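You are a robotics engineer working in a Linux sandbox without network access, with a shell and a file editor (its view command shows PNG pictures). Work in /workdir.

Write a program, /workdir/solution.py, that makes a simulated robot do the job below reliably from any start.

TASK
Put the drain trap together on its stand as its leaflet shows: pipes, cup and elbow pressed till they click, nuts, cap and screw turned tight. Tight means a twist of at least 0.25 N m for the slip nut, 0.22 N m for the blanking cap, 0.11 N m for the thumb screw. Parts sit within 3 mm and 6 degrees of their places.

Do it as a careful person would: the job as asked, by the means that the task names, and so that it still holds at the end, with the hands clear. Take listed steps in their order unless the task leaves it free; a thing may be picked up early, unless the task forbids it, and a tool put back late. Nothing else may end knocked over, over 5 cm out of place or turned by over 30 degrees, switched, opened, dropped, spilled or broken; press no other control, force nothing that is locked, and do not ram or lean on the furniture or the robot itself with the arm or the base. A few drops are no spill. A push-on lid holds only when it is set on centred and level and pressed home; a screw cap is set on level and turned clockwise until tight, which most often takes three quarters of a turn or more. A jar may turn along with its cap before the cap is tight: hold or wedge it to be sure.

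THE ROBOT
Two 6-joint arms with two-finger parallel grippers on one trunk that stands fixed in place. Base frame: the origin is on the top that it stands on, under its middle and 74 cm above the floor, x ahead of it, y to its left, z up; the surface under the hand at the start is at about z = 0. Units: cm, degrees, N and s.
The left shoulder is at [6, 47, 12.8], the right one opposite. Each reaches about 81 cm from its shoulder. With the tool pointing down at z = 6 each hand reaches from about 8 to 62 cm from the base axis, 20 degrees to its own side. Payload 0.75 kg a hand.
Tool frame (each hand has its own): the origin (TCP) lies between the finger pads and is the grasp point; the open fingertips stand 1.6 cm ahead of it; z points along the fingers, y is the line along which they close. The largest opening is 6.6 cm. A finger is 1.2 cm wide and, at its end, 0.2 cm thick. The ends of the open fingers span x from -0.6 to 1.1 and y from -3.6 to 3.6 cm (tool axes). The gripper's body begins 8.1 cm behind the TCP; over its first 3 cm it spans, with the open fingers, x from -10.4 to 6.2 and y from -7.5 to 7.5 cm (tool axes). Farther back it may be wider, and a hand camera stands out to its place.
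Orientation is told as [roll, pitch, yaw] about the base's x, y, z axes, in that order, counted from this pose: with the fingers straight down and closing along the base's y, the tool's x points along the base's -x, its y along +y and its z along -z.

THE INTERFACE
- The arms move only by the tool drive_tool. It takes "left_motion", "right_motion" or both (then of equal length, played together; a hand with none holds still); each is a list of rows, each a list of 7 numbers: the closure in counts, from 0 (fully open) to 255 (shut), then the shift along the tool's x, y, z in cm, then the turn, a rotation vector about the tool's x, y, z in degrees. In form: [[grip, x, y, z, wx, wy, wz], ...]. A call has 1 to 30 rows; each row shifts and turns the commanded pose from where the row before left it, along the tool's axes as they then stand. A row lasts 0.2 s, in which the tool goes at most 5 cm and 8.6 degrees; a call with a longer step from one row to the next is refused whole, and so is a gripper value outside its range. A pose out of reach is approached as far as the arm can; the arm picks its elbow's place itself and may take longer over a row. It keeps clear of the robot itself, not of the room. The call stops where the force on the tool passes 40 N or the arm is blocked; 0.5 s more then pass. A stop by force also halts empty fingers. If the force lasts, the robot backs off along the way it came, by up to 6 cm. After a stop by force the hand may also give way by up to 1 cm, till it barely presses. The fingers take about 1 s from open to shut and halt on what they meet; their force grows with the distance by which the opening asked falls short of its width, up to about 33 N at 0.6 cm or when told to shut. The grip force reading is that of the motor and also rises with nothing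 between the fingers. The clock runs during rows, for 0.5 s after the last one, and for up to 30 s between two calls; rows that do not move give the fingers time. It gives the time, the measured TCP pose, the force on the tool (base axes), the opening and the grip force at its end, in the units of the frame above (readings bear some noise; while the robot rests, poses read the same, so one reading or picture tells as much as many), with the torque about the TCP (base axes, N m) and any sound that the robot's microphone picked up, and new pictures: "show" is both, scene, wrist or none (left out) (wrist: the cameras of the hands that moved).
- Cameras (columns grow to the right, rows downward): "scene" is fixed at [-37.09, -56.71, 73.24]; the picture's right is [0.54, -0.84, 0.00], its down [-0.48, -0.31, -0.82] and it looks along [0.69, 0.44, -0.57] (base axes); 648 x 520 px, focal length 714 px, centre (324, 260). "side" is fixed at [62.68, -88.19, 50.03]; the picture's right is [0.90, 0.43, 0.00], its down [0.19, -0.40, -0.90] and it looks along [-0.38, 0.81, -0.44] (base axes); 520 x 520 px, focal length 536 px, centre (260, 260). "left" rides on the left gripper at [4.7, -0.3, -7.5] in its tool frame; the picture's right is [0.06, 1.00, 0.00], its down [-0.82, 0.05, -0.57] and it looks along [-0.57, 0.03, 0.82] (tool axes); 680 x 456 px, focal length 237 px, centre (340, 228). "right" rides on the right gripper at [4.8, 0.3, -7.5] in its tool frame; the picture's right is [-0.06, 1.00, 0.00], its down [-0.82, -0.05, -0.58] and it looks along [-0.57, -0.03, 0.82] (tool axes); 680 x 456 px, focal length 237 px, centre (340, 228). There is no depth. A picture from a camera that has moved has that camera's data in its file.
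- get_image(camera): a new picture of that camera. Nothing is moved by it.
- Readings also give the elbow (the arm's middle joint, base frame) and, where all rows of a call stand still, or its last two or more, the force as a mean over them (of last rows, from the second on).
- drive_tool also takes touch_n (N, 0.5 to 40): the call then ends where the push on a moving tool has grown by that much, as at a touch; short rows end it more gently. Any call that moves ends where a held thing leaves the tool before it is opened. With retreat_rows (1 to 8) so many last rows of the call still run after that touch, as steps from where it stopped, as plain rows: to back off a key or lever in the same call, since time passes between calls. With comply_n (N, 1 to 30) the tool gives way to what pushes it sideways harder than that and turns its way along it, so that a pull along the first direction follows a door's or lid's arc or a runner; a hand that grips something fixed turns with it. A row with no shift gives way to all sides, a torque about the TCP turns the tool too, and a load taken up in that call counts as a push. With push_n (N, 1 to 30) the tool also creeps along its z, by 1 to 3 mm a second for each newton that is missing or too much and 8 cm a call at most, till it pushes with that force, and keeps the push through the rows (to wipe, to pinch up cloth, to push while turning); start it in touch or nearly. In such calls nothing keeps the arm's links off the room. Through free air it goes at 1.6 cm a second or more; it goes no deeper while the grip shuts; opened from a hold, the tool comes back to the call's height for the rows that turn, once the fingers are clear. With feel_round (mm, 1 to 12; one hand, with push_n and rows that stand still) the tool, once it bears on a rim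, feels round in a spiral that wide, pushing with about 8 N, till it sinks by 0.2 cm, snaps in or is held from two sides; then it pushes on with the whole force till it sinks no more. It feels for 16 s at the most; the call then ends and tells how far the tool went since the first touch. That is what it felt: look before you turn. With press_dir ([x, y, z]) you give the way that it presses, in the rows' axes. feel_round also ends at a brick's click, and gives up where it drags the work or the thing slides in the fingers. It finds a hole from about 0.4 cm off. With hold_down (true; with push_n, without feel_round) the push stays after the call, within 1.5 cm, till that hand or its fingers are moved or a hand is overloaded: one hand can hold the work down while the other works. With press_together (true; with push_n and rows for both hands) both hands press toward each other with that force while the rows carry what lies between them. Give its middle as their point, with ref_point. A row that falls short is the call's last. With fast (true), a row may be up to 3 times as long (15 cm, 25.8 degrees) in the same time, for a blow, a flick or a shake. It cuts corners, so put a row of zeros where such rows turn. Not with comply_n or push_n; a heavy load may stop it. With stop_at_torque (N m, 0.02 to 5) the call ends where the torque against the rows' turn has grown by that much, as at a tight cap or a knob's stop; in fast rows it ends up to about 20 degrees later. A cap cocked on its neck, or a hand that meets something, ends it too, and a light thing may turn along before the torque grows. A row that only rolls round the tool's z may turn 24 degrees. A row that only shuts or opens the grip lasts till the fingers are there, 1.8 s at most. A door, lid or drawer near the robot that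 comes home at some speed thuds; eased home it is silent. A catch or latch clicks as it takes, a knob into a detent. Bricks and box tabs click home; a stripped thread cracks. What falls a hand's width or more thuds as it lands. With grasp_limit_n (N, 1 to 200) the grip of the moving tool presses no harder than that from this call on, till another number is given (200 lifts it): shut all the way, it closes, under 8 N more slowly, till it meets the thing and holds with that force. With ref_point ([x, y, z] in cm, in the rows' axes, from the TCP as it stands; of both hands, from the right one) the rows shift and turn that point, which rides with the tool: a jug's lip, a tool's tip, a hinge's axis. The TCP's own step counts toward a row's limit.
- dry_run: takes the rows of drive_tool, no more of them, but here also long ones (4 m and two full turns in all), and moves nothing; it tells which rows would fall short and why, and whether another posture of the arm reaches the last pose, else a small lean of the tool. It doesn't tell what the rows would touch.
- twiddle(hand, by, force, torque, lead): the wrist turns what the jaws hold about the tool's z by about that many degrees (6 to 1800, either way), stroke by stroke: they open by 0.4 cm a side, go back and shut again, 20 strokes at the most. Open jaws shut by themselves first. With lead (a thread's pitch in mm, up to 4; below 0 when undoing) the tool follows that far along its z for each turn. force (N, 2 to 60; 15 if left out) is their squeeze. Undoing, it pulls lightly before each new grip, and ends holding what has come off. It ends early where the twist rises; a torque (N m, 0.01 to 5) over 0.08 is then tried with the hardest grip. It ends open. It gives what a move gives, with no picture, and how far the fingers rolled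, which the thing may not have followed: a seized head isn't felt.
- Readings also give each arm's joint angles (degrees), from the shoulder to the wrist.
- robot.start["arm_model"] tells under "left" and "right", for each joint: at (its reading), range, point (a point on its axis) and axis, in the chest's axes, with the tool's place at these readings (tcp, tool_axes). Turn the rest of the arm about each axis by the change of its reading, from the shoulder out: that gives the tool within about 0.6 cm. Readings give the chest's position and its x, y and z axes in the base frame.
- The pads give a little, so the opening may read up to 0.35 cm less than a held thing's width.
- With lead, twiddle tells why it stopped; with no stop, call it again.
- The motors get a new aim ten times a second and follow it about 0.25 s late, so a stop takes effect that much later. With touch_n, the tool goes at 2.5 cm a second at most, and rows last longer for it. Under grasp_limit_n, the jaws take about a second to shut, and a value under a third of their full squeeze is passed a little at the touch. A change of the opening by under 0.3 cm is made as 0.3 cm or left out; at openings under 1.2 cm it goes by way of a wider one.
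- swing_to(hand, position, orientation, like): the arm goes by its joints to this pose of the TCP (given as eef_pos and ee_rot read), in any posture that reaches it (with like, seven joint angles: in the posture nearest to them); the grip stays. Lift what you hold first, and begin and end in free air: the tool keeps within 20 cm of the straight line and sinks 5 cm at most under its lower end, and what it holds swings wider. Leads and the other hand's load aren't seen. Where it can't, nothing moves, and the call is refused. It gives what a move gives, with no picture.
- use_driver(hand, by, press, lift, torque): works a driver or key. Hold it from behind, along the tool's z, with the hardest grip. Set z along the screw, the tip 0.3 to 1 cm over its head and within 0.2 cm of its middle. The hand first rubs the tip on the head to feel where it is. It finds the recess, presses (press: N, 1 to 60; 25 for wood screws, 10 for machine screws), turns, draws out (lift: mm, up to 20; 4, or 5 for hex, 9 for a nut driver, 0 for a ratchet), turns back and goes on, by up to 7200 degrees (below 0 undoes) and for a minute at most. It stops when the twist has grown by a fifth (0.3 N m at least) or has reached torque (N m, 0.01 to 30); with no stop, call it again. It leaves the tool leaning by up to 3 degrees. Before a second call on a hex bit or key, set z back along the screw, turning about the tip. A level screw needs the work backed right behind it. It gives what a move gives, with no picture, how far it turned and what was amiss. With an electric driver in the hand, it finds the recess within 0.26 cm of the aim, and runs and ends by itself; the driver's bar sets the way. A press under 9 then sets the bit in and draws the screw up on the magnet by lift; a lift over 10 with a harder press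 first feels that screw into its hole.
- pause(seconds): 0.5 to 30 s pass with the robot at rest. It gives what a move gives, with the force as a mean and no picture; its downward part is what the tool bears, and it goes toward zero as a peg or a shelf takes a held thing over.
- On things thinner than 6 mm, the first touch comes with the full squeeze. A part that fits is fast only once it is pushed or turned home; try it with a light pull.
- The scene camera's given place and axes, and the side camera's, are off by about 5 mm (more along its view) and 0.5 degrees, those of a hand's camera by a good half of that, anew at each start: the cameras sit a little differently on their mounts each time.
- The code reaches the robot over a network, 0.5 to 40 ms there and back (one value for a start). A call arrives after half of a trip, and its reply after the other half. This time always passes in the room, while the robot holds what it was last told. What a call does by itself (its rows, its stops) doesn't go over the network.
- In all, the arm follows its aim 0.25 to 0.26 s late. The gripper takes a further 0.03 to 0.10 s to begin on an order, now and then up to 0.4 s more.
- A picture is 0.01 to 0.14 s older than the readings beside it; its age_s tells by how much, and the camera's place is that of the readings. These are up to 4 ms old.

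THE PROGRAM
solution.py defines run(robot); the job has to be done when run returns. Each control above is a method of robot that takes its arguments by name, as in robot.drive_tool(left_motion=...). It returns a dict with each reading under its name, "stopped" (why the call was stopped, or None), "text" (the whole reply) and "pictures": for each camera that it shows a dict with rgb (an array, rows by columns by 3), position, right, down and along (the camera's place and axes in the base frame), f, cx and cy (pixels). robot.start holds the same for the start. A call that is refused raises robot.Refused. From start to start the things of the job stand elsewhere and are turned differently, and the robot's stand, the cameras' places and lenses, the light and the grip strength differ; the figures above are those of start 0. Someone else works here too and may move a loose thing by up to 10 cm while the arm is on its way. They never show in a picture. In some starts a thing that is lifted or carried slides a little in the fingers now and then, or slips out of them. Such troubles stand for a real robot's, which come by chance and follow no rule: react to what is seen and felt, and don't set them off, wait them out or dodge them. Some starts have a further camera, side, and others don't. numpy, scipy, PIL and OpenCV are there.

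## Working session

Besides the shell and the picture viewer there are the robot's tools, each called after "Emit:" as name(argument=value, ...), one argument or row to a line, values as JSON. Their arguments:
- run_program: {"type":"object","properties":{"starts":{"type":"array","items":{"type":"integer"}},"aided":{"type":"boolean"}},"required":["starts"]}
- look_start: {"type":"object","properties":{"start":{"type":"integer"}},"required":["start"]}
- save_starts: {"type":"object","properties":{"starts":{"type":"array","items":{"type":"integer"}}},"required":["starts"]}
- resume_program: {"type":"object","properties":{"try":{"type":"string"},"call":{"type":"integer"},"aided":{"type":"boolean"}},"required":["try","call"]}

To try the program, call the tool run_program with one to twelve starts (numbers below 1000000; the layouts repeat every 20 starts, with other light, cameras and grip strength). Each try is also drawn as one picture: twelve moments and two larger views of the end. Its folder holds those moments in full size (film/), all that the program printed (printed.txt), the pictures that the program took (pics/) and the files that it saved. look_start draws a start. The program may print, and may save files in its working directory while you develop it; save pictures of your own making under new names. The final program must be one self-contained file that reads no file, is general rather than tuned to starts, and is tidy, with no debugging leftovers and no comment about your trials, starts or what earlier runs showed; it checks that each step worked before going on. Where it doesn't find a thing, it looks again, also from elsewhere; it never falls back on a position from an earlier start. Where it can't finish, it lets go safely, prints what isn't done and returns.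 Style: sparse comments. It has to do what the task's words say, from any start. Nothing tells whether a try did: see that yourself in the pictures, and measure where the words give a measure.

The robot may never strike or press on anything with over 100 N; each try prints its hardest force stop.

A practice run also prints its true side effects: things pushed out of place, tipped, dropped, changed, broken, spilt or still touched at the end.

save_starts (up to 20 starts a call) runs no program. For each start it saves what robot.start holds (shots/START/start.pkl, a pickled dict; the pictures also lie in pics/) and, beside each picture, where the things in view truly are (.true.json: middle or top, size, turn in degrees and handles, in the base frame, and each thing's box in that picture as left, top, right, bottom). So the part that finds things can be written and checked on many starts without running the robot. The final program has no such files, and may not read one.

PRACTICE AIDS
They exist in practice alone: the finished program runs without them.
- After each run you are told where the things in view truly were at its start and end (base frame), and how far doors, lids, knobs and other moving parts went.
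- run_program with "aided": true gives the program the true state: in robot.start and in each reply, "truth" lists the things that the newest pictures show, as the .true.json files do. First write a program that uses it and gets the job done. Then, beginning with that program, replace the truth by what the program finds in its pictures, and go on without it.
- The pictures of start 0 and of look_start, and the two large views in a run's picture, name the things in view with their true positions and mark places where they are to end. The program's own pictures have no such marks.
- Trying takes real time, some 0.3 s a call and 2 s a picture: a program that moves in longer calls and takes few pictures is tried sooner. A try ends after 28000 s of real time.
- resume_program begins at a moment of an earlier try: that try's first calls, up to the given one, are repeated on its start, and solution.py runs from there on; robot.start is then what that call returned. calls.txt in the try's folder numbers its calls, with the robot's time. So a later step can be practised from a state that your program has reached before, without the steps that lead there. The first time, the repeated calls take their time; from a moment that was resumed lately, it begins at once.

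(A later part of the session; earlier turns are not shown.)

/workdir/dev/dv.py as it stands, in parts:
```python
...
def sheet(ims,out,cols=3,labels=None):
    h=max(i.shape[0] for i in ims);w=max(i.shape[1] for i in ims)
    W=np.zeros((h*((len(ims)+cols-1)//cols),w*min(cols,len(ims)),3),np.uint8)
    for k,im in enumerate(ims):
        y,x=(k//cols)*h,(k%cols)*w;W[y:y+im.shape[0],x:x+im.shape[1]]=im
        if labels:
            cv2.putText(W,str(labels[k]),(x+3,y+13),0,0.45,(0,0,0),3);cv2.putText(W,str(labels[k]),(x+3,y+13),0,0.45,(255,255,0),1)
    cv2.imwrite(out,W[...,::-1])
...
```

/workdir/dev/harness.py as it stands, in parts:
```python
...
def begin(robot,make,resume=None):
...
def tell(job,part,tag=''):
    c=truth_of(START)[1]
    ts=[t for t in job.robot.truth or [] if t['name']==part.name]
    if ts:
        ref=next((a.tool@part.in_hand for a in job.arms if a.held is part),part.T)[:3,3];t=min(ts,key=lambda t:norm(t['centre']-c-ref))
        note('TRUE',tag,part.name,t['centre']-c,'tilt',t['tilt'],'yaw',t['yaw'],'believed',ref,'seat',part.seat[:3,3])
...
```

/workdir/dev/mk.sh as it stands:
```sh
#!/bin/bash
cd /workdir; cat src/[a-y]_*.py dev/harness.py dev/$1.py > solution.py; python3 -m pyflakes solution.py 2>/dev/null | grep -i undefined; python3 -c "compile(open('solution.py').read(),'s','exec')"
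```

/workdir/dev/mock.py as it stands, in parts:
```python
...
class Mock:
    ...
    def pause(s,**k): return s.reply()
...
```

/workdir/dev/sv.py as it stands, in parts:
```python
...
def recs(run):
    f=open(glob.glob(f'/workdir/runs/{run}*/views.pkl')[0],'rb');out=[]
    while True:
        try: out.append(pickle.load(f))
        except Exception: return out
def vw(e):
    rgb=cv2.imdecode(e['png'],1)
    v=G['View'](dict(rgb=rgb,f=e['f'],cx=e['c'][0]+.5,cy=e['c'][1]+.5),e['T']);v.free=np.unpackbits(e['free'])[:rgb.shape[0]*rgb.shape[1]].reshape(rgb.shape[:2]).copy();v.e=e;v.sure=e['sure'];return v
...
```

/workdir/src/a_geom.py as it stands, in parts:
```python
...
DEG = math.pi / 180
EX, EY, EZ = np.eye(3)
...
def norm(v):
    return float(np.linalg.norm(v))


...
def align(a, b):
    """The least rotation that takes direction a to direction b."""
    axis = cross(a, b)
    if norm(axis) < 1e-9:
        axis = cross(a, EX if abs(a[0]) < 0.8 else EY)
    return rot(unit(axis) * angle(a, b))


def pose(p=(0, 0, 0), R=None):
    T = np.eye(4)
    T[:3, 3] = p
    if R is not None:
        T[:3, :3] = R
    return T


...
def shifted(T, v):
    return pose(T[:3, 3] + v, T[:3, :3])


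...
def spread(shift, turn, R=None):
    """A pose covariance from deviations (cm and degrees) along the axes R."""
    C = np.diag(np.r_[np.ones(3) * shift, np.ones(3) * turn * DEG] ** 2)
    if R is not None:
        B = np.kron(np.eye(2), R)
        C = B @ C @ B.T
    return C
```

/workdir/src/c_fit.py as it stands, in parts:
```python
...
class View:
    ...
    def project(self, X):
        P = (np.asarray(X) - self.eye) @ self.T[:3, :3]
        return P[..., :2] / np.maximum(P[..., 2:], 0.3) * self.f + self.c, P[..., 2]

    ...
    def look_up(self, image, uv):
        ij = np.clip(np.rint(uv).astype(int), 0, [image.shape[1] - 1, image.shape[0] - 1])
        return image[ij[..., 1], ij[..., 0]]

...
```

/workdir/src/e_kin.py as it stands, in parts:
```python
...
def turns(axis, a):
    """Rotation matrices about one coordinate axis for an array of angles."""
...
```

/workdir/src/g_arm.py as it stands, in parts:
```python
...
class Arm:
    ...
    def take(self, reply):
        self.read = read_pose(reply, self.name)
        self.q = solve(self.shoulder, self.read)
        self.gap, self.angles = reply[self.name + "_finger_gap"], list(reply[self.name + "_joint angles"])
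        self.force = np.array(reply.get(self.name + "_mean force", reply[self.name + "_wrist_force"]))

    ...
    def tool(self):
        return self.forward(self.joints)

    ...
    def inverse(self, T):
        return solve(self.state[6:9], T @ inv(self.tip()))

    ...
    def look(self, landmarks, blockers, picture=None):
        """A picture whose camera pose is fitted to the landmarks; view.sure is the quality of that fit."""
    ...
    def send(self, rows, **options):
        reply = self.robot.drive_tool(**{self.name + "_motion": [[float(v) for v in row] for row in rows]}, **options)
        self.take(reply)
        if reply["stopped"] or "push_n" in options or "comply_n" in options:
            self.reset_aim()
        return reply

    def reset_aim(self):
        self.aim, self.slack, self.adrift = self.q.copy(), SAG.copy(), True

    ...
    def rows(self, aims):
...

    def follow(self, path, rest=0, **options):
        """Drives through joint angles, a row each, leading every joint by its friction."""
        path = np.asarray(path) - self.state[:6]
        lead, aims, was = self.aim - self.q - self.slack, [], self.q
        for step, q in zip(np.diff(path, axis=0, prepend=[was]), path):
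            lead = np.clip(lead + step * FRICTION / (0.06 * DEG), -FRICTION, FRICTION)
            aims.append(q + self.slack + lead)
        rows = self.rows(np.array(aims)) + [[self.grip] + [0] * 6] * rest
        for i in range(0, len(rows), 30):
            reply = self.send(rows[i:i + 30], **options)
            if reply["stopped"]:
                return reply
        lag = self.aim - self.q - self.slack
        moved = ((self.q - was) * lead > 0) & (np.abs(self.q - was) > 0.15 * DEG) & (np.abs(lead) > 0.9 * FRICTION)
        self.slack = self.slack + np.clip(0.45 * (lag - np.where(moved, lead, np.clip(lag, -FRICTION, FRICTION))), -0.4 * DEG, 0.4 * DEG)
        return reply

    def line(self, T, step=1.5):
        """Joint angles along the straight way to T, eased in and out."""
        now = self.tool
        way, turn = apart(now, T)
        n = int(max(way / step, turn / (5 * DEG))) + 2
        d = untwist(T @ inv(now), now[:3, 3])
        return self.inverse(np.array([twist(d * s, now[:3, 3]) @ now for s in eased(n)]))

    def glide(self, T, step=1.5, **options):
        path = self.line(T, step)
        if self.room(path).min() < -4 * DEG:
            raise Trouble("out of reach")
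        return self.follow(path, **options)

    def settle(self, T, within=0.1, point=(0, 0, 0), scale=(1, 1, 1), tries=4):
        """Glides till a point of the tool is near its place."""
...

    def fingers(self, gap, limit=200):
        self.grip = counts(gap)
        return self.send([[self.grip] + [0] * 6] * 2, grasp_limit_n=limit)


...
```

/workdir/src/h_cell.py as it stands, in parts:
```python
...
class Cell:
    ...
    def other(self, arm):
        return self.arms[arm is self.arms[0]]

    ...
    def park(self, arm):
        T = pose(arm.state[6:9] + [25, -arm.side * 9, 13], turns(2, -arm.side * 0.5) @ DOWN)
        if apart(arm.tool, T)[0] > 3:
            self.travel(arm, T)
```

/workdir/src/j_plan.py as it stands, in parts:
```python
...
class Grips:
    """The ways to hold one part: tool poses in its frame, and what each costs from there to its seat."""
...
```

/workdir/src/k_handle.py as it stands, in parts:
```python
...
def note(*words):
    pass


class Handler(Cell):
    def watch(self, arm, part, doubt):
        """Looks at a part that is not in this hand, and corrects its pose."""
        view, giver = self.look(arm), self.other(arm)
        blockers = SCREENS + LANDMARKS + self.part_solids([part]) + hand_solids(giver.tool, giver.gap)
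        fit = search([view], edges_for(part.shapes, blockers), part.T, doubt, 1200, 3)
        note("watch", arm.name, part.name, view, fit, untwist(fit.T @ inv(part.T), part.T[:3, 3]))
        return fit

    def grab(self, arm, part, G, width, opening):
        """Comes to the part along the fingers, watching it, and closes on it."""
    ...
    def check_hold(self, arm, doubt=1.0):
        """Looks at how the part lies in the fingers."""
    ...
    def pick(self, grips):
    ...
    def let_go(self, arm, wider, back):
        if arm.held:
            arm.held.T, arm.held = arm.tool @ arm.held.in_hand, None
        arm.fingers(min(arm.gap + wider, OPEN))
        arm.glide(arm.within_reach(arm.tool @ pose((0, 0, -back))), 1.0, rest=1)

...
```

```bash
cd /workdir; cat runs/015_start7/log.txt | grep -v "0.3}: $" | cut -c1-300
```

```text
#175 back j6 -41.63 tool [ 0.19  8.67 11.11] F [ 2.9 -5.4  0.1] Tq [0.14, 0.1, -0.01] true [32.4, 3.1, 10.3] -65.00 0 ([32.4, -5.4, 5.9], -90.0)
#177 shut j6 -41.89 tool [ 0.06  8.55 11.16] F [ 0.25 -1.06 -0.11] Tq [-0.09, 0.0, 0.0] true [32.4, 3.1, 10.4] -67.00 0 ([32.4, -5.4, 5.9], -90.0)
#179 press j6 -41.85 tool [ 0.07  8.54 11.11] F [ 2.23 -6.2  16.3 ] Tq [0.37, 0.17, 0.03] true [32.4, 3.1, 10.3] -68.00 0 ([32.4, -5.4, 5.9], -90.0)
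#181 roll j6 3.04 tool [ 0.06  8.49 11.05] F [-1.12 -0.12  9.93] Tq [0.04, -0.03, 0.1] true [32.4, 3.1, 10.3] -113.00 0 ([32.4, -5.4, 5.9], -90.0)
#183 roll j6 47.82 tool [-0.01  8.59 11.06] F [-1.95  0.74  7.91] Tq [0.06, 0.24, 0.04] true [32.4, 3.1, 10.3] -158.00 0 ([32.4, -5.4, 5.9], -90.0)
#185 roll j6 92.81 tool [-0.05  8.51 10.98] F [ 1.36 -4.22 13.37] Tq [0.37, 0.26, 0.09] true [32.4, 3.1, 10.2] 157.00 0 ([32.4, -5.4, 5.9], -90.0)
#187 roll j6 137.92 tool [-0.04  8.59 10.91] F [-1.48 -0.55  8.49] Tq [0.0, 0.09, 0.07] true [32.4, 3.1, 10.2] 111.00 0 ([32.4, -5.4, 5.9], -90.0)
#191 back j6 -42.10 tool [ 0.11  8.67 10.77] F [-0.7  1.4  2.6] Tq [0.2, 0.08, 0.03] true [32.4, 3.1, 10.2] 111.00 0 ([32.4, -5.4, 5.9], -90.0)
#192 watch left blanking cap sure 0.72 score 0.62 n134 [ 0.01 -0.1  -0.07] [-0.1 -1.7  0. ]
#194 shut j6 -42.09 tool [-0.07  8.53 10.75] F [-5.01  7.    0.38] Tq [-0.29, -0.09, -0.09] true [32.4, 3.1, 10.2] 107.00 0 ([32.4, -5.4, 5.9], -90.0)
#196 press j6 -42.15 tool [-0.07  8.53 10.73] F [ 2.15 -5.1  18.29] Tq [0.36, 0.31, -0.02] true [32.4, 3.1, 10.2] 107.00 0 ([32.4, -5.4, 5.9], -90.0)
#198 roll j6 2.32 tool [ 0.    8.56 10.68] F [ 0.63 -1.39 13.81] Tq [0.2, 0.36, 0.06] true [32.4, 3.1, 10.2] 62.00 0 ([32.4, -5.4, 5.9], -90.0)
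#200 roll j6 47.33 tool [ 0.    8.68 10.68] F [ 1.99 -2.79 14.19] Tq [0.22, 0.35, 0.07] true [32.4, 3.1, 10.1] 17.00 0 ([32.4, -5.4, 5.9], -90.0)
#202 roll j6 92.48 tool [ 0.02  8.54 10.6 ] F [-0.25  0.79  9.4 ] Tq [0.1, 0.2, 0.04] true [32.4, 3.1, 10.1] -28.00 0 ([32.4, -5.4, 5.9], -90.0)
#204 roll j6 137.53 tool [ 0.02  8.57 10.52] F [-0.31 -0.06  8.89] Tq [-0.16, 0.03, 0.03] true [32.4, 3.1, 10.1] -73.00 0 ([32.4, -5.4, 5.9], -90.0)
#208 back j6 -42.33 tool [ 0.17  8.48 10.69] F [-2.4  2.  -0.7] Tq [0.16, 0.14, -0.02] true [32.4, 3.1, 10.1] -73.00 0 ([32.4, -5.4, 5.9], -90.0)
#209 watch left blanking cap sure 0.69 score 0.61 n136 [-0.   -0.11 -0.22] [-0.5 -1.5  0. ]
#211 shut j6 -42.60 tool [ 0.2   8.47 10.69] F [ 0.81 -2.49  2.58] Tq [0.53, 0.18, -0.04] true [32.4, 3.1, 10.1] -74.00 0 ([32.4, -5.4, 5.9], -90.0)
#213 press j6 -42.59 tool [ 0.21  8.48 10.68] F [ 1.7  -3.15 20.64] Tq [0.58, 0.2, -0.03] true [32.4, 3.1, 10.0] -74.00 0 ([32.4, -5.4, 5.9], -90.0)
#215 roll j6 2.01 tool [ 0.16  8.31 10.63] F [ 0.07 -1.97 15.42] Tq [-0.08, 0.38, 0.05] true [32.4, 3.0, 10.0] -119.00 0 ([32.4, -5.5, 5.9], -90.0)
#217 roll j6 47.03 tool [-0.07  8.38 10.61] F [-2.06 -0.12 15.48] Tq [-0.04, 0.27, 0.07] true [32.4, 3.0, 10.0] -164.00 0 ([32.4, -5.5, 5.9], -90.0)
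#219 roll j6 91.78 tool [-0.24  8.38 10.52] F [-5.31  4.61 14.24] Tq [-0.1, 0.27, 0.05] true [32.4, 3.0, 9.9] 151.00 0 ([32.4, -5.5, 5.9], -90.0)
#221 roll j6 136.96 tool [-0.26  8.62 10.43] F [-7.09  8.45 14.42] Tq [-0.02, 0.18, 0.1] true [32.4, 3.0, 9.9] 106.00 0 ([32.4, -5.5, 5.9], -90.0)
#225 back j6 -42.89 tool [-0.03  8.54 10.35] F [-1.6  2.3  1.2] Tq [0.16, 0.12, -0.02] true [32.4, 3.0, 9.9] 106.00 0 ([32.4, -5.5, 5.9], -90.0)
#226 watch left blanking cap sure 0.69 score 0.64 n139 [-0.   -0.12 -0.36] [-0.9 -1.2  0. ]
#228 shut j6 -43.13 tool [-0.05  8.54 10.35] F [-1.49  1.79  2.15] Tq [0.02, -0.04, 0.03] true [32.4, 3.0, 9.9] 106.00 0 ([32.4, -5.5, 5.9], -90.0)
#230 press j6 -43.08 tool [-0.05  8.55 10.3 ] F [ 0.44 -1.98 21.43] Tq [0.41, 0.28, -0.01] true [32.4, 3.0, 9.9] 106.00 0 ([32.4, -5.5, 5.9], -90.0)
#232 roll j6 1.20 tool [ 0.03  8.54 10.26] F [-0.41  1.92 17.79] Tq [0.21, 0.29, 0.07] true [32.4, 3.0, 9.9] 62.00 0 ([32.4, -5.5, 5.9], -90.0)
#234 roll j6 46.38 tool [ 0.    8.64 10.24] F [ 0.03  0.36 15.5 ] Tq [0.2, 0.37, 0.09] true [32.4, 3.0, 9.8] 17.00 0 ([32.4, -5.5, 5.9], -90.0)
#236 roll j6 91.65 tool [-0.    8.52 10.11] F [ 1.19 -1.79 16.11] Tq [0.24, 0.25, 0.09] true [32.4, 3.0, 9.8] -29.00 0 ([32.4, -5.5, 5.9], -90.0)
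#238 roll j6 136.45 tool [-0.    8.55 10.04] F [-0.2  -0.06 14.08] Tq [0.14, 0.18, 0.07] true [32.4, 3.0, 9.7] -73.00 0 ([32.4, -5.5, 5.9], -90.0)
   #241 t338 drive_tool : heard: pop
#242 back j6 -41.04 tool [-0.47  8.41  9.06] F [-8.1  9.4  4.3] Tq [-1.1, -0.64, -0.7] true [32.5, 3.0, 9.8] -74.00 1 ([32.5, -5.5, 6.0], -90.0)
#243 watch left blanking cap sure 0.34 score 0.61 n125 [ 0.1  -0.16 -0.44] [-0.6 -0.9  0. ]
#245 shut j6 -41.61 tool [-0.37  8.59  9.06] F [-7.77  9.09  4.03] Tq [-0.38, -0.39, -0.58] true [32.6, 3.0, 9.8] -75.00 1 ([32.5, -5.5, 6.0], -90.0)
#247 press j6 -41.10 tool [-0.49  8.62  8.86] F [-3.05  2.17 19.3 ] Tq [-0.03, -0.22, -0.35] true [32.5, 3.0, 9.7] -76.00 0 ([32.5, -5.5, 5.9], -90.0)
#249 roll j6 2.20 tool [-0.17  8.87  8.89] F [-5.92 10.44 13.39] Tq [0.02, 0.17, 0.05] true [32.5, 3.0, 9.7] -119.00 0 ([32.5, -5.5, 5.9], -90.0)
#251 roll j6 47.37 tool [0.1  8.94 8.84] F [-1.5   6.69 11.31] Tq [-0.03, 0.06, 0.07] true [32.5, 3.0, 9.7] -164.00 0 ([32.5, -5.5, 5.9], -90.0)
#253 roll j6 91.99 tool [0.42 8.73 8.73] F [ 3.04 -0.17  8.01] Tq [-0.11, 0.02, 0.07] true [32.5, 3.0, 9.6] 152.00 0 ([32.5, -5.5, 5.9], -90.0)
   #254 t346 drive_tool {'stop_at_torque': 0.3}: stopped in row 4 (left hand): the torque grew by the amount asked
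#255 roll j6 109.78 tool [0.54 8.83 8.61] F [-3.6  5.6 -6. ] Tq [-0.41, -0.22, -0.1] true [32.0, 3.1, 9.6] 133.00 0 ([32.2, -5.4, 5.9], -89.0)
   #256 t348 pause {'seconds': 1}: 
#257 pause j6 109.28 tool [0.56 8.83 8.58] F [-3.6  5.6 -6. ] Tq [0.27, 0.21, 0.02] true [32.0, 3.1, 9.6] 134.00 0 ([32.2, -5.4, 5.9], -89.0)
   #258 t349 drive_tool {'stop_at_torque': 0.3}: stopped in row 3 (left hand): the torque grew by the amount asked
#259 again j6 112.05 tool [0.6  8.78 8.56] F [ 1.3 -1.   1.8] Tq [-0.41, 0.02, -0.02] true [32.0, 3.1, 9.6] 131.00 0 ([32.2, -5.4, 5.9], -89.0)
   #260 t350 drive_tool {'stop_at_torque': 0.45}: stopped in row 3 (left hand): the torque grew by the amount asked
#261 again j6 112.85 tool [0.62 8.78 8.58] F [-0.4 -0.8  2.5] Tq [-0.27, 0.05, -0.07] true [32.0, 3.1, 9.6] 131.00 0 ([32.2, -5.4, 5.9], -89.0)
```

```bash
cd /workdir; python3 - <<'E'
def sub(f,a,b):
    s=open(f).read();assert a in s,(f,a);open(f,'w').write(s.replace(a,b))
sub('src/g_arm.py',"def follow(self, path, rest=0, **options):","def follow(self, path, rest=0, touching=False, **options):")
sub('src/g_arm.py',"""                return reply
        lag =""","""                return reply
        if touching:
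            return reply
        lag =""")
sub('src/g_arm.py',"""    def fingers(""","""    def relax(self):
        self.send(self.rows((self.q + self.slack)[None]))

    def fingers(""")
E
cat > dev/x4.py <<'E'

@guarded
def run(robot):
    job=begin(robot,Handler,('014_start7','turn3'))
    arm=job.arms[0];part=job.parts[3]
    def log(r,tag):
        job.look(arm);t=next(t for t in job.robot.truth if t['name']==part.name);s=[t for t in job.robot.truth if t['name']=='trap stand']
        note(tag,'j6',arm.q[5]/DEG,'lag',(arm.aim-arm.q)[5]/DEG,'tool',arm.tool[:3,3],'Fz',arm.force[2],'Tq',r[arm.name+'_torque'][2],'true',t['centre'],t['yaw'],s and (s[0]['centre'][:2],s[0]['yaw']))
        return t['centre'][2]
    def spin(T,a,lead,step=8,**o):
        n=int(abs(a)/step)+1
        return arm.follow(arm.inverse(np.array([T@pose((0,0,lead*s*a/360),turns(2,s*a*DEG)) for s in np.arange(1,n+1)/n])),rest=2,**o)
    T0=arm.tool;T0[:3,:3]=align(T0[:3,2],-EZ)@T0[:3,:3];T0=T0@pose(R=turns(2,-80*DEG))
    arm.fingers(arm.gap+1);spin(arm.tool,-80,0);z=10.3
    for stroke in range(8):
        T0[2,3]=z+.85;T0[:2,3]=job.watch(arm,part,spread(.3,2)).T[:2,3];part.T[2,3]=z
        arm.settle(T0,.15);arm.relax();log(arm.fingers(0),'shut')
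        T=shifted(arm.tool,-.2*EZ)
        if z>9.78: z=log(spin(T,160,.3,touching=True),'roll')
        else:
            for i in range(16):
                r=spin(T,10,.3,touching=True);T=T@pose((0,0,.3/36),turns(2,10*DEG));z=log(r,'step')
                if r['left_torque'][2]>.55: 
                    arm.relax();log(arm.fingers(arm.gap+1),'open');return
        arm.relax();arm.fingers(arm.gap+1);spin(arm.tool,-160,0)
E
dev/mk.sh x4
```

```text
(no output)
```

Emit:
resume_program(
  try="014_start7",
  call=172,
  aided=true,
)

```text
start 7: the program ran to its end; ended at 423 s after 146 calls; force stops 0; side effects: none; picture: runs/016_start7/film.png
truly, at the start (base frame, cm): pipe seal middle [28.8, 22.5, 2.1], turned -90.0 degrees; pipe seal middle [28.8, -33.5, 2.1], turned -90.0 degrees; branch washer middle [28.8, -25.5, 2.0], turned -90.0 degrees; waste gasket middle [28.8, 14.5, 2.0], turned -90.0 degrees; waste flange middle [43.3, -4.4, 1.7], turned -171.0 degrees; strainer dome middle [44.8, -18.3, 2.8], turned 19.0 degrees; long pipe middle [53.3, 6.4, 2.4], turned -180.0 degrees; short pipe middle [43.8, 4.1, 2.4], turned 128.0 degrees; slip nut middle [33.2, 31.7, 1.0], turned -68.0 degrees; slip nut middle [42.3, -34.3, 1.9], turned 93.0 degrees; outlet elbow middle [53.8, -34.3, 1.7], turned -81.0 degrees; blanking cap middle [53.2, -25.6, 1.0], turned -178.0 degrees; waste cup middle [48.1, 19.3, 3.0], turned -54.0 degrees; thumb screw middle [53.0, -10.6, 0.9], turned 35.0 degrees; trap stand middle [32.3, -5.5, 5.9], turned -90.0 degrees; trap parts board middle [37.3, -5.5, 1.1], turned -90.0 degrees
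truly, at the end (base frame, cm): pipe seal middle [28.8, 22.5, 2.1], turned -90.0 degrees; pipe seal middle [28.8, -33.5, 2.1], turned -90.0 degrees; waste gasket middle [28.8, 14.5, 2.0], turned -90.0 degrees; waste flange middle [43.3, -4.4, 1.7], turned -171.0 degrees; strainer dome middle [44.8, -18.3, 2.8], turned 19.0 degrees; long pipe middle [32.4, -4.5, 13.0], turned -74.0 degrees; short pipe middle [32.4, -13.0, 12.0], turned -105.0 degrees; slip nut middle [33.2, 31.7, 1.0], turned -68.0 degrees; slip nut middle [42.3, -34.3, 1.9], turned 93.0 degrees; outlet elbow middle [53.8, -34.3, 1.7], turned -81.0 degrees; blanking cap middle [32.4, 3.0, 9.4], turned -92.0 degrees; waste cup middle [48.1, 19.3, 3.0], turned -54.0 degrees; thumb screw middle [53.0, -10.6, 0.9], turned 35.0 degrees; trap stand middle [32.4, -5.5, 5.9], turned -90.0 degrees; trap parts board middle [37.3, -5.5, 1.1], turned -90.0 degrees; yellow t-shirt middle [36.9, -60.7, 3.7], its own corners (two of the hem, then the upper outer ends) [[37.3, -68.6, 0.6], [36.5, -61.4, 0.6], [46.7, -55.8, 0.6], [29.2, -66.2, 0.6]], the middle of its top edge [39.2, -52.3, 1.0], 21% lying open
```

```bash
cd /workdir; cat runs/016_start7/log.txt | grep -v watch | cut -c1-300
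cat > dev/x5.py <<'E'

@guarded
def run(robot):
    job=begin(robot,Handler,('012_start7','done2'))
    for k in (5,10):
        part=job.parts[k];grips=Grips(job,part);part.squeeze=3
        arm,G,w,o=grips.pick(job.arms[k==5:][:1]);job.park(job.other(arm))
        job.grab(arm,part,G,w,o)
        for f in (3,6,10):
            r=arm.fingers(0,f);r=job.robot.pause(seconds=1);arm.take(r);note('squeeze',f,arm.gap,r);job.check_hold(arm);tell(job,part)
        arm.glide(shifted(arm.tool,4*EZ),.5,rest=2);note('up',arm.gap);job.check_hold(arm);tell(job,part)
        for f in (6,3,10,16,33):
            r=arm.fingers(0,f);r=job.robot.pause(seconds=1);arm.take(r);note('squeeze',f,arm.gap,r);job.check_hold(arm);tell(job,part)
        arm.glide(shifted(arm.tool,-3.5*EZ),.5,rest=2);job.let_go(arm,1,5)
E
dev/mk.sh x5
```

```text
#181 shut j6 -31.95 lag 0.13 tool [-0.03  8.59 11.16] Fz -0.13 Tq -0.03 true [32.4, 3.1, 10.4] -64.00 ([32.4, -5.4], -90.0)
#183 roll j6 128.11 lag 0.20 tool [ 0.06  8.52 11.05] Fz 7.36 Tq 0.08 true [32.4, 3.1, 10.2] 137.00 ([32.4, -5.4], -90.0)
#192 shut j6 -31.85 lag 0.05 tool [ 0.06  8.49 11.06] Fz 2.56 Tq 0.04 true [32.4, 3.1, 10.2] 136.00 ([32.4, -5.4], -90.0)
#194 roll j6 127.79 lag 0.47 tool [-0.1   8.52 10.95] Fz 1.74 Tq 0.04 true [32.4, 3.0, 10.1] -24.00 ([32.4, -5.5], -90.0)
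#202 shut j6 -31.95 lag 0.03 tool [-0.05  8.53 10.96] Fz 4.81 Tq 0.05 true [32.4, 3.0, 10.1] -24.00 ([32.4, -5.5], -90.0)
#204 roll j6 127.66 lag 0.37 tool [ 0.    8.53 10.84] Fz 4.79 Tq 0.08 true [32.4, 3.0, 10.0] 176.00 ([32.4, -5.5], -90.0)
#212 shut j6 -31.76 lag 0.02 tool [-0.03  8.52 10.86] Fz -0.94 Tq 0.03 true [32.4, 3.0, 10.0] 174.00 ([32.4, -5.5], -90.0)
#214 roll j6 127.87 lag 0.39 tool [-0.02  8.52 10.75] Fz 1.46 Tq 0.05 true [32.4, 3.0, 9.8] 14.00 ([32.4, -5.5], -90.0)
#221 shut j6 -31.86 lag -0.09 tool [ 0.01  8.48 10.73] Fz -0.63 Tq 0.01 true [32.4, 3.0, 9.8] 14.00 ([32.4, -5.5], -90.0)
#223 roll j6 127.64 lag 0.40 tool [-0.08  8.5  10.6 ] Fz 0.79 Tq 0.08 true [32.4, 3.0, 9.7] -146.00 ([32.4, -5.5], -90.0)
#230 shut j6 -32.02 lag -0.15 tool [-0.05  8.5  10.51] Fz 0.42 Tq 0.00 true [32.4, 3.0, 9.7] -146.00 ([32.4, -5.5], -90.0)
#232 step j6 -22.11 lag 0.14 tool [-0.06  8.51 10.51] Fz 6.76 Tq 0.04 true [32.4, 3.0, 9.7] -156.00 ([32.4, -5.5], -90.0)
#234 step j6 -12.35 lag 0.39 tool [-0.07  8.49 10.52] Fz 13.18 Tq 0.08 true [32.4, 3.0, 9.7] -166.00 ([32.4, -5.5], -90.0)
#236 step j6 -2.27 lag 0.27 tool [ 0.03  8.51 10.57] Fz 13.37 Tq 0.06 true [32.4, 3.0, 9.7] -176.00 ([32.4, -5.5], -90.0)
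#238 step j6 7.55 lag 0.29 tool [ 0.03  8.5  10.55] Fz 12.79 Tq 0.10 true [32.4, 3.0, 9.7] 174.00 ([32.4, -5.5], -90.0)
#240 step j6 17.53 lag 0.34 tool [ 0.02  8.5  10.54] Fz 7.29 Tq 0.03 true [32.4, 3.0, 9.7] 164.00 ([32.4, -5.5], -90.0)
#242 step j6 27.65 lag 0.30 tool [ 0.01  8.58 10.58] Fz 7.80 Tq 0.08 true [32.4, 3.0, 9.6] 154.00 ([32.4, -5.5], -90.0)
#244 step j6 37.34 lag 0.50 tool [-0.    8.61 10.59] Fz 3.60 Tq 0.06 true [32.4, 3.0, 9.6] 144.00 ([32.4, -5.5], -90.0)
#246 step j6 47.28 lag 0.53 tool [-0.    8.61 10.59] Fz -0.07 Tq 0.06 true [32.4, 3.0, 9.6] 134.00 ([32.4, -5.5], -90.0)
#248 step j6 57.40 lag 0.43 tool [-0.04  8.54 10.55] Fz 1.52 Tq 0.04 true [32.4, 3.0, 9.6] 124.00 ([32.4, -5.5], -90.0)
#250 step j6 67.59 lag 0.34 tool [-0.06  8.5  10.52] Fz 0.16 Tq 0.03 true [32.4, 3.0, 9.6] 114.00 ([32.4, -5.5], -90.0)
#252 step j6 77.70 lag 0.27 tool [-0.05  8.5  10.52] Fz 10.37 Tq 0.13 true [32.4, 3.0, 9.6] 104.00 ([32.4, -5.5], -90.0)
#254 step j6 87.55 lag 0.44 tool [-0.03  8.5  10.5 ] Fz 14.64 Tq 0.07 true [32.4, 3.0, 9.6] 94.00 ([32.4, -5.5], -90.0)
#256 step j6 97.72 lag 0.22 tool [-0.03  8.5  10.49] Fz 14.28 Tq 0.07 true [32.4, 3.0, 9.6] 84.00 ([32.4, -5.5], -90.0)
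#258 step j6 107.63 lag 0.29 tool [-0.02  8.5  10.48] Fz 7.97 Tq 0.09 true [32.4, 3.0, 9.6] 74.00 ([32.4, -5.5], -90.0)
#260 step j6 117.51 lag 0.37 tool [-0.    8.52 10.45] Fz 10.71 Tq 0.06 true [32.4, 3.0, 9.6] 64.00 ([32.4, -5.5], -90.0)
#262 step j6 127.54 lag 0.26 tool [ 0.    8.52 10.42] Fz -0.08 Tq 0.02 true [32.4, 3.0, 9.6] 54.00 ([32.4, -5.5], -90.0)
#271 shut j6 -31.40 lag -0.17 tool [-0.17  8.54 10.48] Fz -0.26 Tq 0.01 true [32.4, 3.0, 9.6] 54.00 ([32.4, -5.5], -90.0)
#273 step j6 -21.58 lag 0.18 tool [-0.16  8.56 10.48] Fz 10.74 Tq 0.08 true [32.4, 3.0, 9.6] 44.00 ([32.4, -5.5], -90.0)
#275 step j6 -11.68 lag 0.27 tool [-0.14  8.56 10.49] Fz 4.55 Tq 0.02 true [32.4, 3.0, 9.5] 34.00 ([32.4, -5.5], -90.0)
#277 step j6 -1.59 lag 0.14 tool [-0.02  8.6  10.53] Fz 6.24 Tq 0.12 true [32.4, 3.0, 9.5] 24.00 ([32.4, -5.5], -90.0)
#279 step j6 8.21 lag 0.16 tool [-0.    8.6  10.51] Fz 8.88 Tq 0.03 true [32.4, 3.0, 9.5] 14.00 ([32.4, -5.5], -90.0)
#281 step j6 18.31 lag 0.08 tool [ 0.   8.6 10.5] Fz 7.60 Tq 0.07 true [32.4, 3.0, 9.5] 4.00 ([32.4, -5.5], -90.0)
#283 step j6 28.16 lag 0.28 tool [ 0.01  8.62 10.5 ] Fz 6.11 Tq 0.05 true [32.4, 3.0, 9.5] -6.00 ([32.4, -5.5], -90.0)
#285 step j6 38.27 lag 0.11 tool [ 0.02  8.69 10.52] Fz 5.59 Tq 0.04 true [32.4, 3.0, 9.5] -16.00 ([32.4, -5.5], -90.0)
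#287 step j6 48.05 lag 0.27 tool [ 0.04  8.72 10.54] Fz 10.02 Tq 0.06 true [32.4, 3.0, 9.5] -26.00 ([32.4, -5.5], -90.0)
#289 step j6 58.25 lag 0.07 tool [ 0.03  8.7  10.53] Fz 0.07 Tq 0.04 true [32.4, 3.0, 9.5] -36.00 ([32.4, -5.5], -90.0)
#291 step j6 68.12 lag 0.24 tool [ 0.03  8.6  10.48] Fz 2.68 Tq 0.02 true [32.4, 3.0, 9.5] -46.00 ([32.4, -5.5], -90.0)
#293 step j6 78.41 lag 0.03 tool [ 0.05  8.58 10.46] Fz 2.45 Tq 0.05 true [32.4, 3.0, 9.5] -56.00 ([32.4, -5.5], -90.0)
#295 step j6 88.06 lag 0.35 tool [ 0.07  8.57 10.44] Fz 6.03 Tq 0.06 true [32.4, 3.0, 9.5] -66.00 ([32.4, -5.5], -90.0)
#297 step j6 98.21 lag 0.17 tool [ 0.1   8.55 10.4 ] Fz 5.64 Tq 0.06 true [32.4, 3.0, 9.5] -75.00 ([32.4, -5.5], -90.0)
#299 step j6 107.71 lag 0.67 tool [ 0.11  8.53 10.39] Fz 2.72 Tq 0.10 true [32.4, 3.0, 9.4] -85.00 ([32.4, -5.5], -90.0)
#301 step j6 116.82 lag 1.51 tool [ 0.26  8.55 10.4 ] Fz 7.76 Tq 0.34 true [32.4, 3.0, 9.4] -89.00 ([32.4, -5.5], -90.0)
#303 step j6 126.94 lag 1.53 tool [ 0.3   8.52 10.34] Fz 0.34 Tq 0.37 true [32.4, 3.0, 9.4] -92.00 ([32.4, -5.5], -90.0)
#313 shut j6 -31.28 lag -0.28 tool [-0.05  8.49 10.34] Fz 0.75 Tq -0.04 true [32.4, 3.0, 9.4] -92.00 ([32.4, -5.5], -90.0)
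#315 step j6 -23.56 lag 2.30 tool [ 0.06  8.4  10.3 ] Fz 8.57 Tq 0.56 true [32.4, 3.0, 9.4] -92.00 ([32.4, -5.5], -90.0)
#318 open j6 -23.79 lag 0.06 tool [ 0.07  8.41 10.31] Fz 0.11 Tq -0.04 true [32.4, 3.0, 9.4] -92.00 ([32.4, -5.5], -90.0)
```

Emit:
resume_program(
  try="012_start7",
  call=132,
  aided=true,
)

```text
start 7: the program ran to its end; ended at 306 s after 79 calls; force stops 2, the hardest at 55 N; side effects: none; picture: runs/017_start7/film.png
truly, at the start (base frame, cm): pipe seal middle [28.8, 22.5, 2.1], turned -90.0 degrees; pipe seal middle [28.8, -33.5, 2.1], turned -90.0 degrees; branch washer middle [28.8, -25.5, 2.0], turned -90.0 degrees; waste gasket middle [28.8, 14.5, 2.0], turned -90.0 degrees; waste flange middle [43.3, -4.4, 1.7], turned -171.0 degrees; strainer dome middle [44.8, -18.3, 2.8], turned 19.0 degrees; long pipe middle [53.3, 6.4, 2.4], turned -180.0 degrees; short pipe middle [43.8, 4.1, 2.4], turned 128.0 degrees; slip nut middle [33.2, 31.7, 1.0], turned -68.0 degrees; slip nut middle [42.3, -34.3, 1.9], turned 93.0 degrees; outlet elbow middle [53.8, -34.3, 1.7], turned -81.0 degrees; blanking cap middle [53.2, -25.6, 1.0], turned -178.0 degrees; waste cup middle [48.1, 19.3, 3.0], turned -54.0 degrees; thumb screw middle [53.0, -10.6, 0.9], turned 35.0 degrees; trap stand middle [32.3, -5.5, 5.9], turned -90.0 degrees; trap parts board middle [37.3, -5.5, 1.1], turned -90.0 degrees
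truly, at the end (base frame, cm): pipe seal middle [28.8, 22.5, 2.1], turned -90.0 degrees; pipe seal middle [28.8, -33.5, 2.1], turned -90.0 degrees; branch washer middle [32.4, 3.0, 9.7], turned 15.0 degrees; waste gasket middle [28.6, 14.9, 2.1], turned -87.0 degrees; waste flange middle [43.3, -4.4, 1.7], turned -171.0 degrees; strainer dome middle [44.8, -18.3, 2.8], turned 19.0 degrees; long pipe middle [32.3, -4.5, 13.0], turned -74.0 degrees; short pipe middle [32.3, -13.0, 12.0], turned -105.0 degrees; slip nut middle [33.2, 31.7, 1.0], turned -68.0 degrees; slip nut middle [42.3, -34.3, 1.9], turned 93.0 degrees; outlet elbow middle [53.8, -34.3, 1.7], turned -81.0 degrees; blanking cap middle [53.2, -25.6, 1.0], turned -178.0 degrees; waste cup middle [48.1, 19.3, 3.0], turned -54.0 degrees; thumb screw middle [53.0, -10.6, 0.9], turned 35.0 degrees; trap stand middle [32.3, -5.5, 5.9], turned -90.0 degrees; trap parts board middle [37.3, -5.5, 1.1], turned -90.0 degrees
```

```bash
cd /workdir; cat runs/017_start7/log.txt | grep -v -E "pause .*: $|watch" | cut -c1-200;  python3 dev/sv.py 017 "hold" 1.2 100
```

```text
   #133 t217 swing_to {'hand': 'right'}: 
#140 grab 0.04 3.40 4.08 F 0.0 6.0
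#142 squeeze 3 3.42 F 0.0 3.8
#143 hold right pipe seal sure 0.00 score 0.42 n128 [-0.35 -0.01  0.51] [-0.3 -4.6 -0. ]
#143 TRUE  pipe seal [ -3.5 -28.    2.2] tilt 0 yaw -90.00 believed [ -3.55 -28.2    1.69] seat [ 0.   -7.46 11.25]
#145 squeeze 6 2.89 F 0.0 6.2
#146 hold right pipe seal sure 0.00 score 0.29 n105 [-0.16  0.04 -0.01] [-0.5  1.3 -0.1]
#146 TRUE  pipe seal [ -3.5 -28.    2.3] tilt 0 yaw -91.00 believed [ -3.57 -28.34   1.74] seat [ 0.   -7.46 11.25]
#148 squeeze 10 2.89 F 0.0 9.3
#149 hold right pipe seal sure 0.00 score 0.28 n106 [ 0.   -0.01 -0.01] [-0.1  0.3 -0. ]
#149 TRUE  pipe seal [ -3.5 -28.    2.3] tilt 0 yaw -91.00 believed [ -3.57 -28.32   1.75] seat [ 0.   -7.46 11.25]
   #150 t238 drive_tool : stopped in row 7 (right hand): the held thing left the tool
#150 up 0.07
#151 hold right pipe seal sure 0.00 score 0.35 n88 [0.75 0.07 0.29] [-0.2 -2.2  0.6]
#151 TRUE  pipe seal [ -3.5 -28.    2.1] tilt 0 yaw -90.00 believed [ -3.12 -27.79   4.08] seat [ 0.   -7.46 11.25]
#153 squeeze 6 0.00 F 0.1 0.1
#154 hold right pipe seal sure 0.00 score 0.39 n90 [ 0.06 -0.02  0.03] [-0.4 -3.7 -0. ]
#154 TRUE  pipe seal [ -3.5 -28.    2.1] tilt 0 yaw -90.00 believed [ -3.1  -27.73   4.05] seat [ 0.   -7.46 11.25]
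#156 squeeze 3 0.00 F 0.0 0.0
#157 hold right pipe seal sure 0.00 score 0.39 n90 [-0.04 -0.03  0.09] [-0.  -2.2  0. ]
#157 TRUE  pipe seal [ -3.5 -28.    2.1] tilt 0 yaw -90.00 believed [ -3.15 -27.75   3.96] seat [ 0.   -7.46 11.25]
#159 squeeze 10 0.00 F 0.0 0.0
#160 hold right pipe seal sure 0.00 score 0.44 n90 [-0.1  -0.08  0.3 ] [ 0.2 -1.3  0.1]
#160 TRUE  pipe seal [ -3.5 -28.    2.1] tilt 0 yaw -90.00 believed [ -3.26 -27.8    3.65] seat [ 0.   -7.46 11.25]
#162 squeeze 16 0.00 F 0.0 0.0
#163 hold right pipe seal sure 0.00 score 0.50 n92 [-0.09 -0.01  0.36] [0.  0.2 0. ]
#163 TRUE  pipe seal [ -3.5 -28.    2.1] tilt 0 yaw -90.00 believed [ -3.31 -27.86   3.29] seat [ 0.   -7.46 11.25]
#165 squeeze 33 0.00 F 0.1 0.0
#166 hold right pipe seal sure 0.00 score 0.56 n94 [-0.09 -0.    0.39] [0.  1.1 0. ]
#166 TRUE  pipe seal [ -3.5 -28.    2.1] tilt 0 yaw -90.00 believed [ -3.36 -27.94   2.9 ] seat [ 0.   -7.46 11.25]
   #167 t253 drive_tool : stops so far: 1, the hardest at 55 N | stopped in row 8 (right hand): the force on the tool passed its limit at 55 N (the readings are from after the stop)
   #168 t254 drive_tool : stops so far: 1, the hardest at 55 N
   #169 t256 drive_tool : stops so far: 1, the hardest at 55 N
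   #170 t257 swing_to {'hand': 'right'}: stops so far: 1, the hardest at 55 N
   #171 t264 drive_tool : stops so far: 1, the hardest at 55 N
   #172 t265 drive_tool : stops so far: 1, the hardest at 55 N
   #173 t265 swing_to {'hand': 'left'}: stops so far: 1, the hardest at 55 N
   #174 t269 drive_tool : stops so far: 1, the hardest at 55 N
   #176 t270 drive_tool : stops so far: 1, the hardest at 55 N
   #178 t272 drive_tool : stops so far: 1, the hardest at 55 N
   #179 t273 drive_tool : stops so far: 1, the hardest at 55 N
   #180 t274 drive_tool : stops so far: 1, the hardest at 55 N
   #181 t275 drive_tool : stops so far: 1, the hardest at 55 N
   #182 t278 drive_tool : stops so far: 1, the hardest at 55 N
#182 grab 0.24 5.58 5.72 F 3.7 0.0
   #183 t279 drive_tool : stops so far: 1, the hardest at 55 N
   #184 t280 pause {'seconds': 1}: stops so far: 1, the hardest at 55 N
#184 squeeze 3 5.58 F 3.7 0.0
#185 hold left waste gasket sure 0.00 score 0.61 n149 [-0.06 -0.    0.03] [-0.3  5.9 -0.2]
#185 TRUE  waste gasket [-3.5 20.   2.1] tilt 3 yaw -90.00 believed [-3.39 20.2   2.19] seat [ 0.    1.07 20.15]
   #186 t282 drive_tool : stops so far: 1, the hardest at 55 N
   #187 t283 pause {'seconds': 1}: stops so far: 1, the hardest at 55 N
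#187 squeeze 6 5.58 F 6.2 0.0
#188 hold left waste gasket sure 0.00 score 0.62 n150 [-0.04  0.    0.08] [-0.2 -0.4 -0.1]
#188 TRUE  waste gasket [-3.4 20.   2.1] tilt 3 yaw -90.00 believed [-3.38 20.19  2.16] seat [ 0.    1.07 20.15]
   #189 t284 drive_tool : stops so far: 1, the hardest at 55 N
   #190 t286 pause {'seconds': 1}: stops so far: 1, the hardest at 55 N
#190 squeeze 10 5.54 F 11.5 0.0
#191 hold left waste gasket sure 0.00 score 0.63 n151 [-0.05 -0.01  0.07] [-0.4 -0.  -0.2]
#191 TRUE  waste gasket [-3.4 20.   2.1] tilt 3 yaw -91.00 believed [-3.38 20.22  2.16] seat [ 0.    1.07 20.15]
   #192 t288 drive_tool : stops so far: 1, the hardest at 55 N | stopped in row 5 (left hand): the held thing left the tool
#192 up 2.23
#193 hold left waste gasket sure 0.00 score 0.33 n79 [-0.47  0.04 -0.18] [-0.  -1.9 -0.2]
#193 TRUE  waste gasket [-3.7 20.4  2.1] tilt 3 yaw -87.00 believed [-3.02 20.64  3.93] seat [ 0.    1.07 20.15]
   #194 t289 drive_tool : stops so far: 1, the hardest at 55 N
   #195 t291 pause {'seconds': 1}: stops so far: 1, the hardest at 55 N
#195 squeeze 6 0.00 F 0.0 0.0
#196 hold left waste gasket sure 0.00 score 0.36 n51 [-0.01 -0.03  0.01] [0.1 0.7 0. ]
#196 TRUE  waste gasket [-3.7 20.4  2.1] tilt 3 yaw -87.00 believed [-3.   20.6   3.92] seat [ 0.    1.07 20.15]
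   #197 t292 drive_tool : stops so far: 1, the hardest at 55 N
   #198 t293 pause {'seconds': 1}: stops so far: 1, the hardest at 55 N
#198 squeeze 3 0.00 F 0.2 0.0
#199 hold left waste gasket sure 0.00 score 0.36 n54 [ 0.02 -0.04  0.01] [ 0.1 -0.8  0. ]
#199 TRUE  waste gasket [-3.7 20.4  2.1] tilt 3 yaw -87.00 believed [-3.   20.56  3.93] seat [ 0.    1.07 20.15]
   #200 t294 drive_tool : stops so far: 1, the hardest at 55 N
   #201 t296 pause {'seconds': 1}: stops so far: 1, the hardest at 55 N
#201 squeeze 10 0.00 F 0.0 0.0
#202 hold left waste gasket sure 0.00 score 0.49 n55 [ 0.01 -0.09  0.21] [ 0.2 -1.6  0.1]
#202 TRUE  waste gasket [-3.7 20.4  2.1] tilt 3 yaw -87.00 believed [-3.06 20.42  3.76] seat [ 0.    1.07 20.15]
   #203 t297 drive_tool : stops so far: 1, the hardest at 55 N
   #204 t298 pause {'seconds': 1}: stops so far: 1, the hardest at 55 N
#204 squeeze 16 0.00 F 0.0 0.0
#205 hold left waste gasket sure 0.00 score 0.49 n57 [-0.01 -0.02  0.03] [-0.   1.1 -0. ]
#205 TRUE  waste gasket [-3.7 20.4  2.1] tilt 3 yaw -87.00 believed [-3.06 20.4   3.73] seat [ 0.    1.07 20.15]
   #206 t299 drive_tool : stops so far: 1, the hardest at 55 N
   #207 t300 pause {'seconds': 1}: stops so far: 1, the hardest at 55 N
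#207 squeeze 33 0.00 F 0.1 0.1
#208 hold left waste gasket sure 0.00 score 0.49 n58 [-0.02 -0.    0.05] [-0.1  1.4 -0.1]
#208 TRUE  waste gasket [-3.7 20.4  2.1] tilt 3 yaw -87.00 believed [-3.07 20.39  3.67] seat [ 0.    1.07 20.15]
   #209 t303 drive_tool : stops so far: 1, the hardest at 55 N
   #210 t304 drive_tool : stops so far: 2, the hardest at 55 N | stopped in row 1 (left hand): the force on the tool passed its limit at 41 N (the readings are from after the stop)
   #211 t306 drive_tool : stops so far: 2, the hardest at 55 N
```

View /workdir/v/s.png

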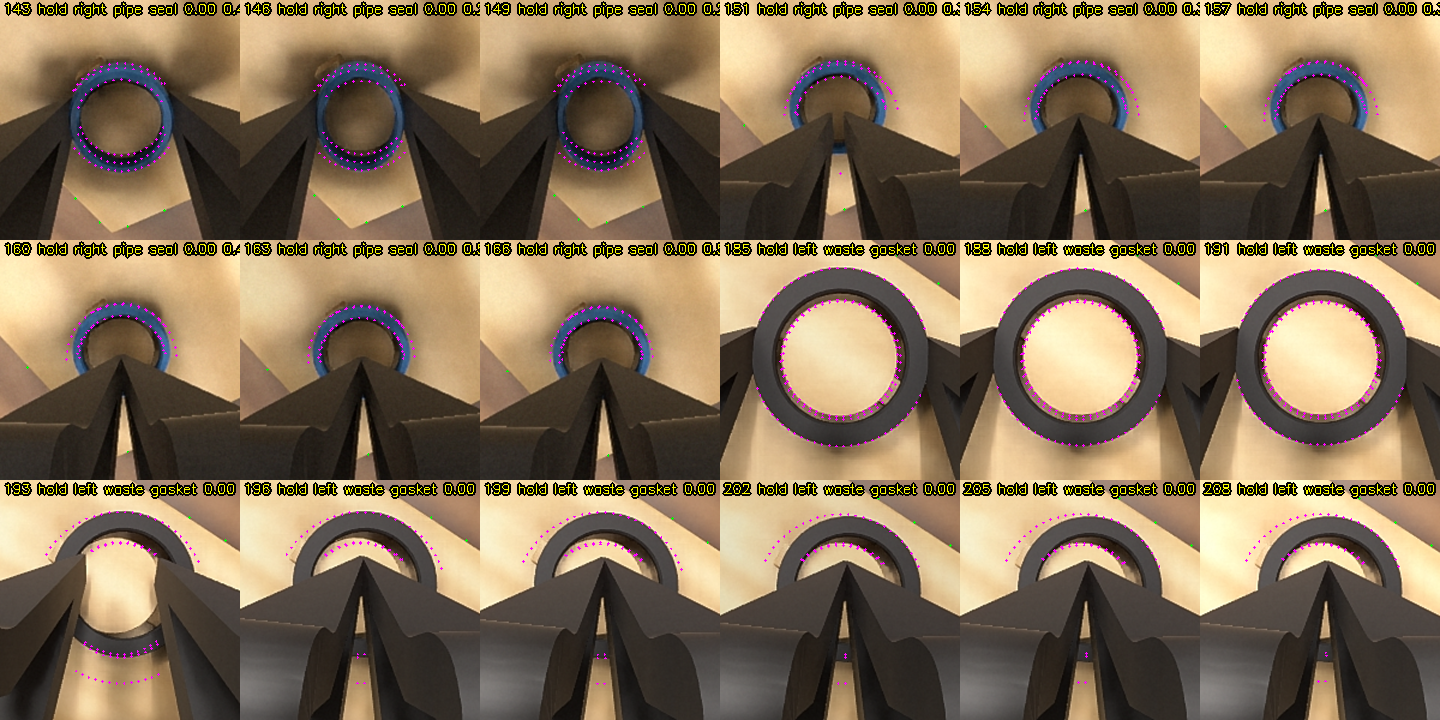

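```bash
cd /workdir/dev; python3 - <<'E'
from sv import *
def ortho(v,c,z,half=3.6,px=40):
    g=np.arange(-half,half,1/px);X=np.stack([c[0]-g[:,None]+0*g,c[1]-g[None]+0*g[:,None],np.full((len(g),len(g)),z)],-1)
    uv=v.project(X)[0].astype(np.float32);im=cv2.remap(v.rgb,uv,None,cv2.INTER_CUBIC)
    for a in range(-3,4): cv2.line(im,(int((half+a)*px),0),(int((half+a)*px),6),(255,0,0));cv2.line(im,(0,int((half+a)*px)),(6,int((half+a)*px)),(255,0,0))
    return im
R=[e for r in('012_start7','012_start12','012_start0','014','017') for e in recs(r)]
ims=[];lab=[]
for y in(-20,-28,20,28):
    c=np.array([-3.5,y,1.8]);cand=[]
    for e in R:
        v=vw(e);uv,d=v.project(c)
        if d>3 and 30<uv[0]<650 and 30<uv[1]<430 and v.look_up(v.free,uv+np.array([[0,0],[25,0],[-25,0],[0,25]])).all() and (y!=-20 or e['parts'][0][1]):
            cand.append((np.linalg.norm(v.eye-c),G['unit'](v.eye-c),v))
    cand.sort(key=lambda a:a[0]);ch=[]
    for d,u,v in cand:
        if len(ch)<5 and all(u@w<.96 for _,w,_ in ch): ch.append((d,u,v))
    ims+=[ortho(v,c,1.8) for d,u,v in ch]+[np.zeros((288,288,3),np.uint8)]*(5-len(ch));lab+=['y%d d%.0f %s'%(y,d,u.round(1)) for d,u,v in ch]+['']*(5-len(ch))
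sheet(ims,'/workdir/v/s.png',5,lab)
E
```

```text
(no output)
```

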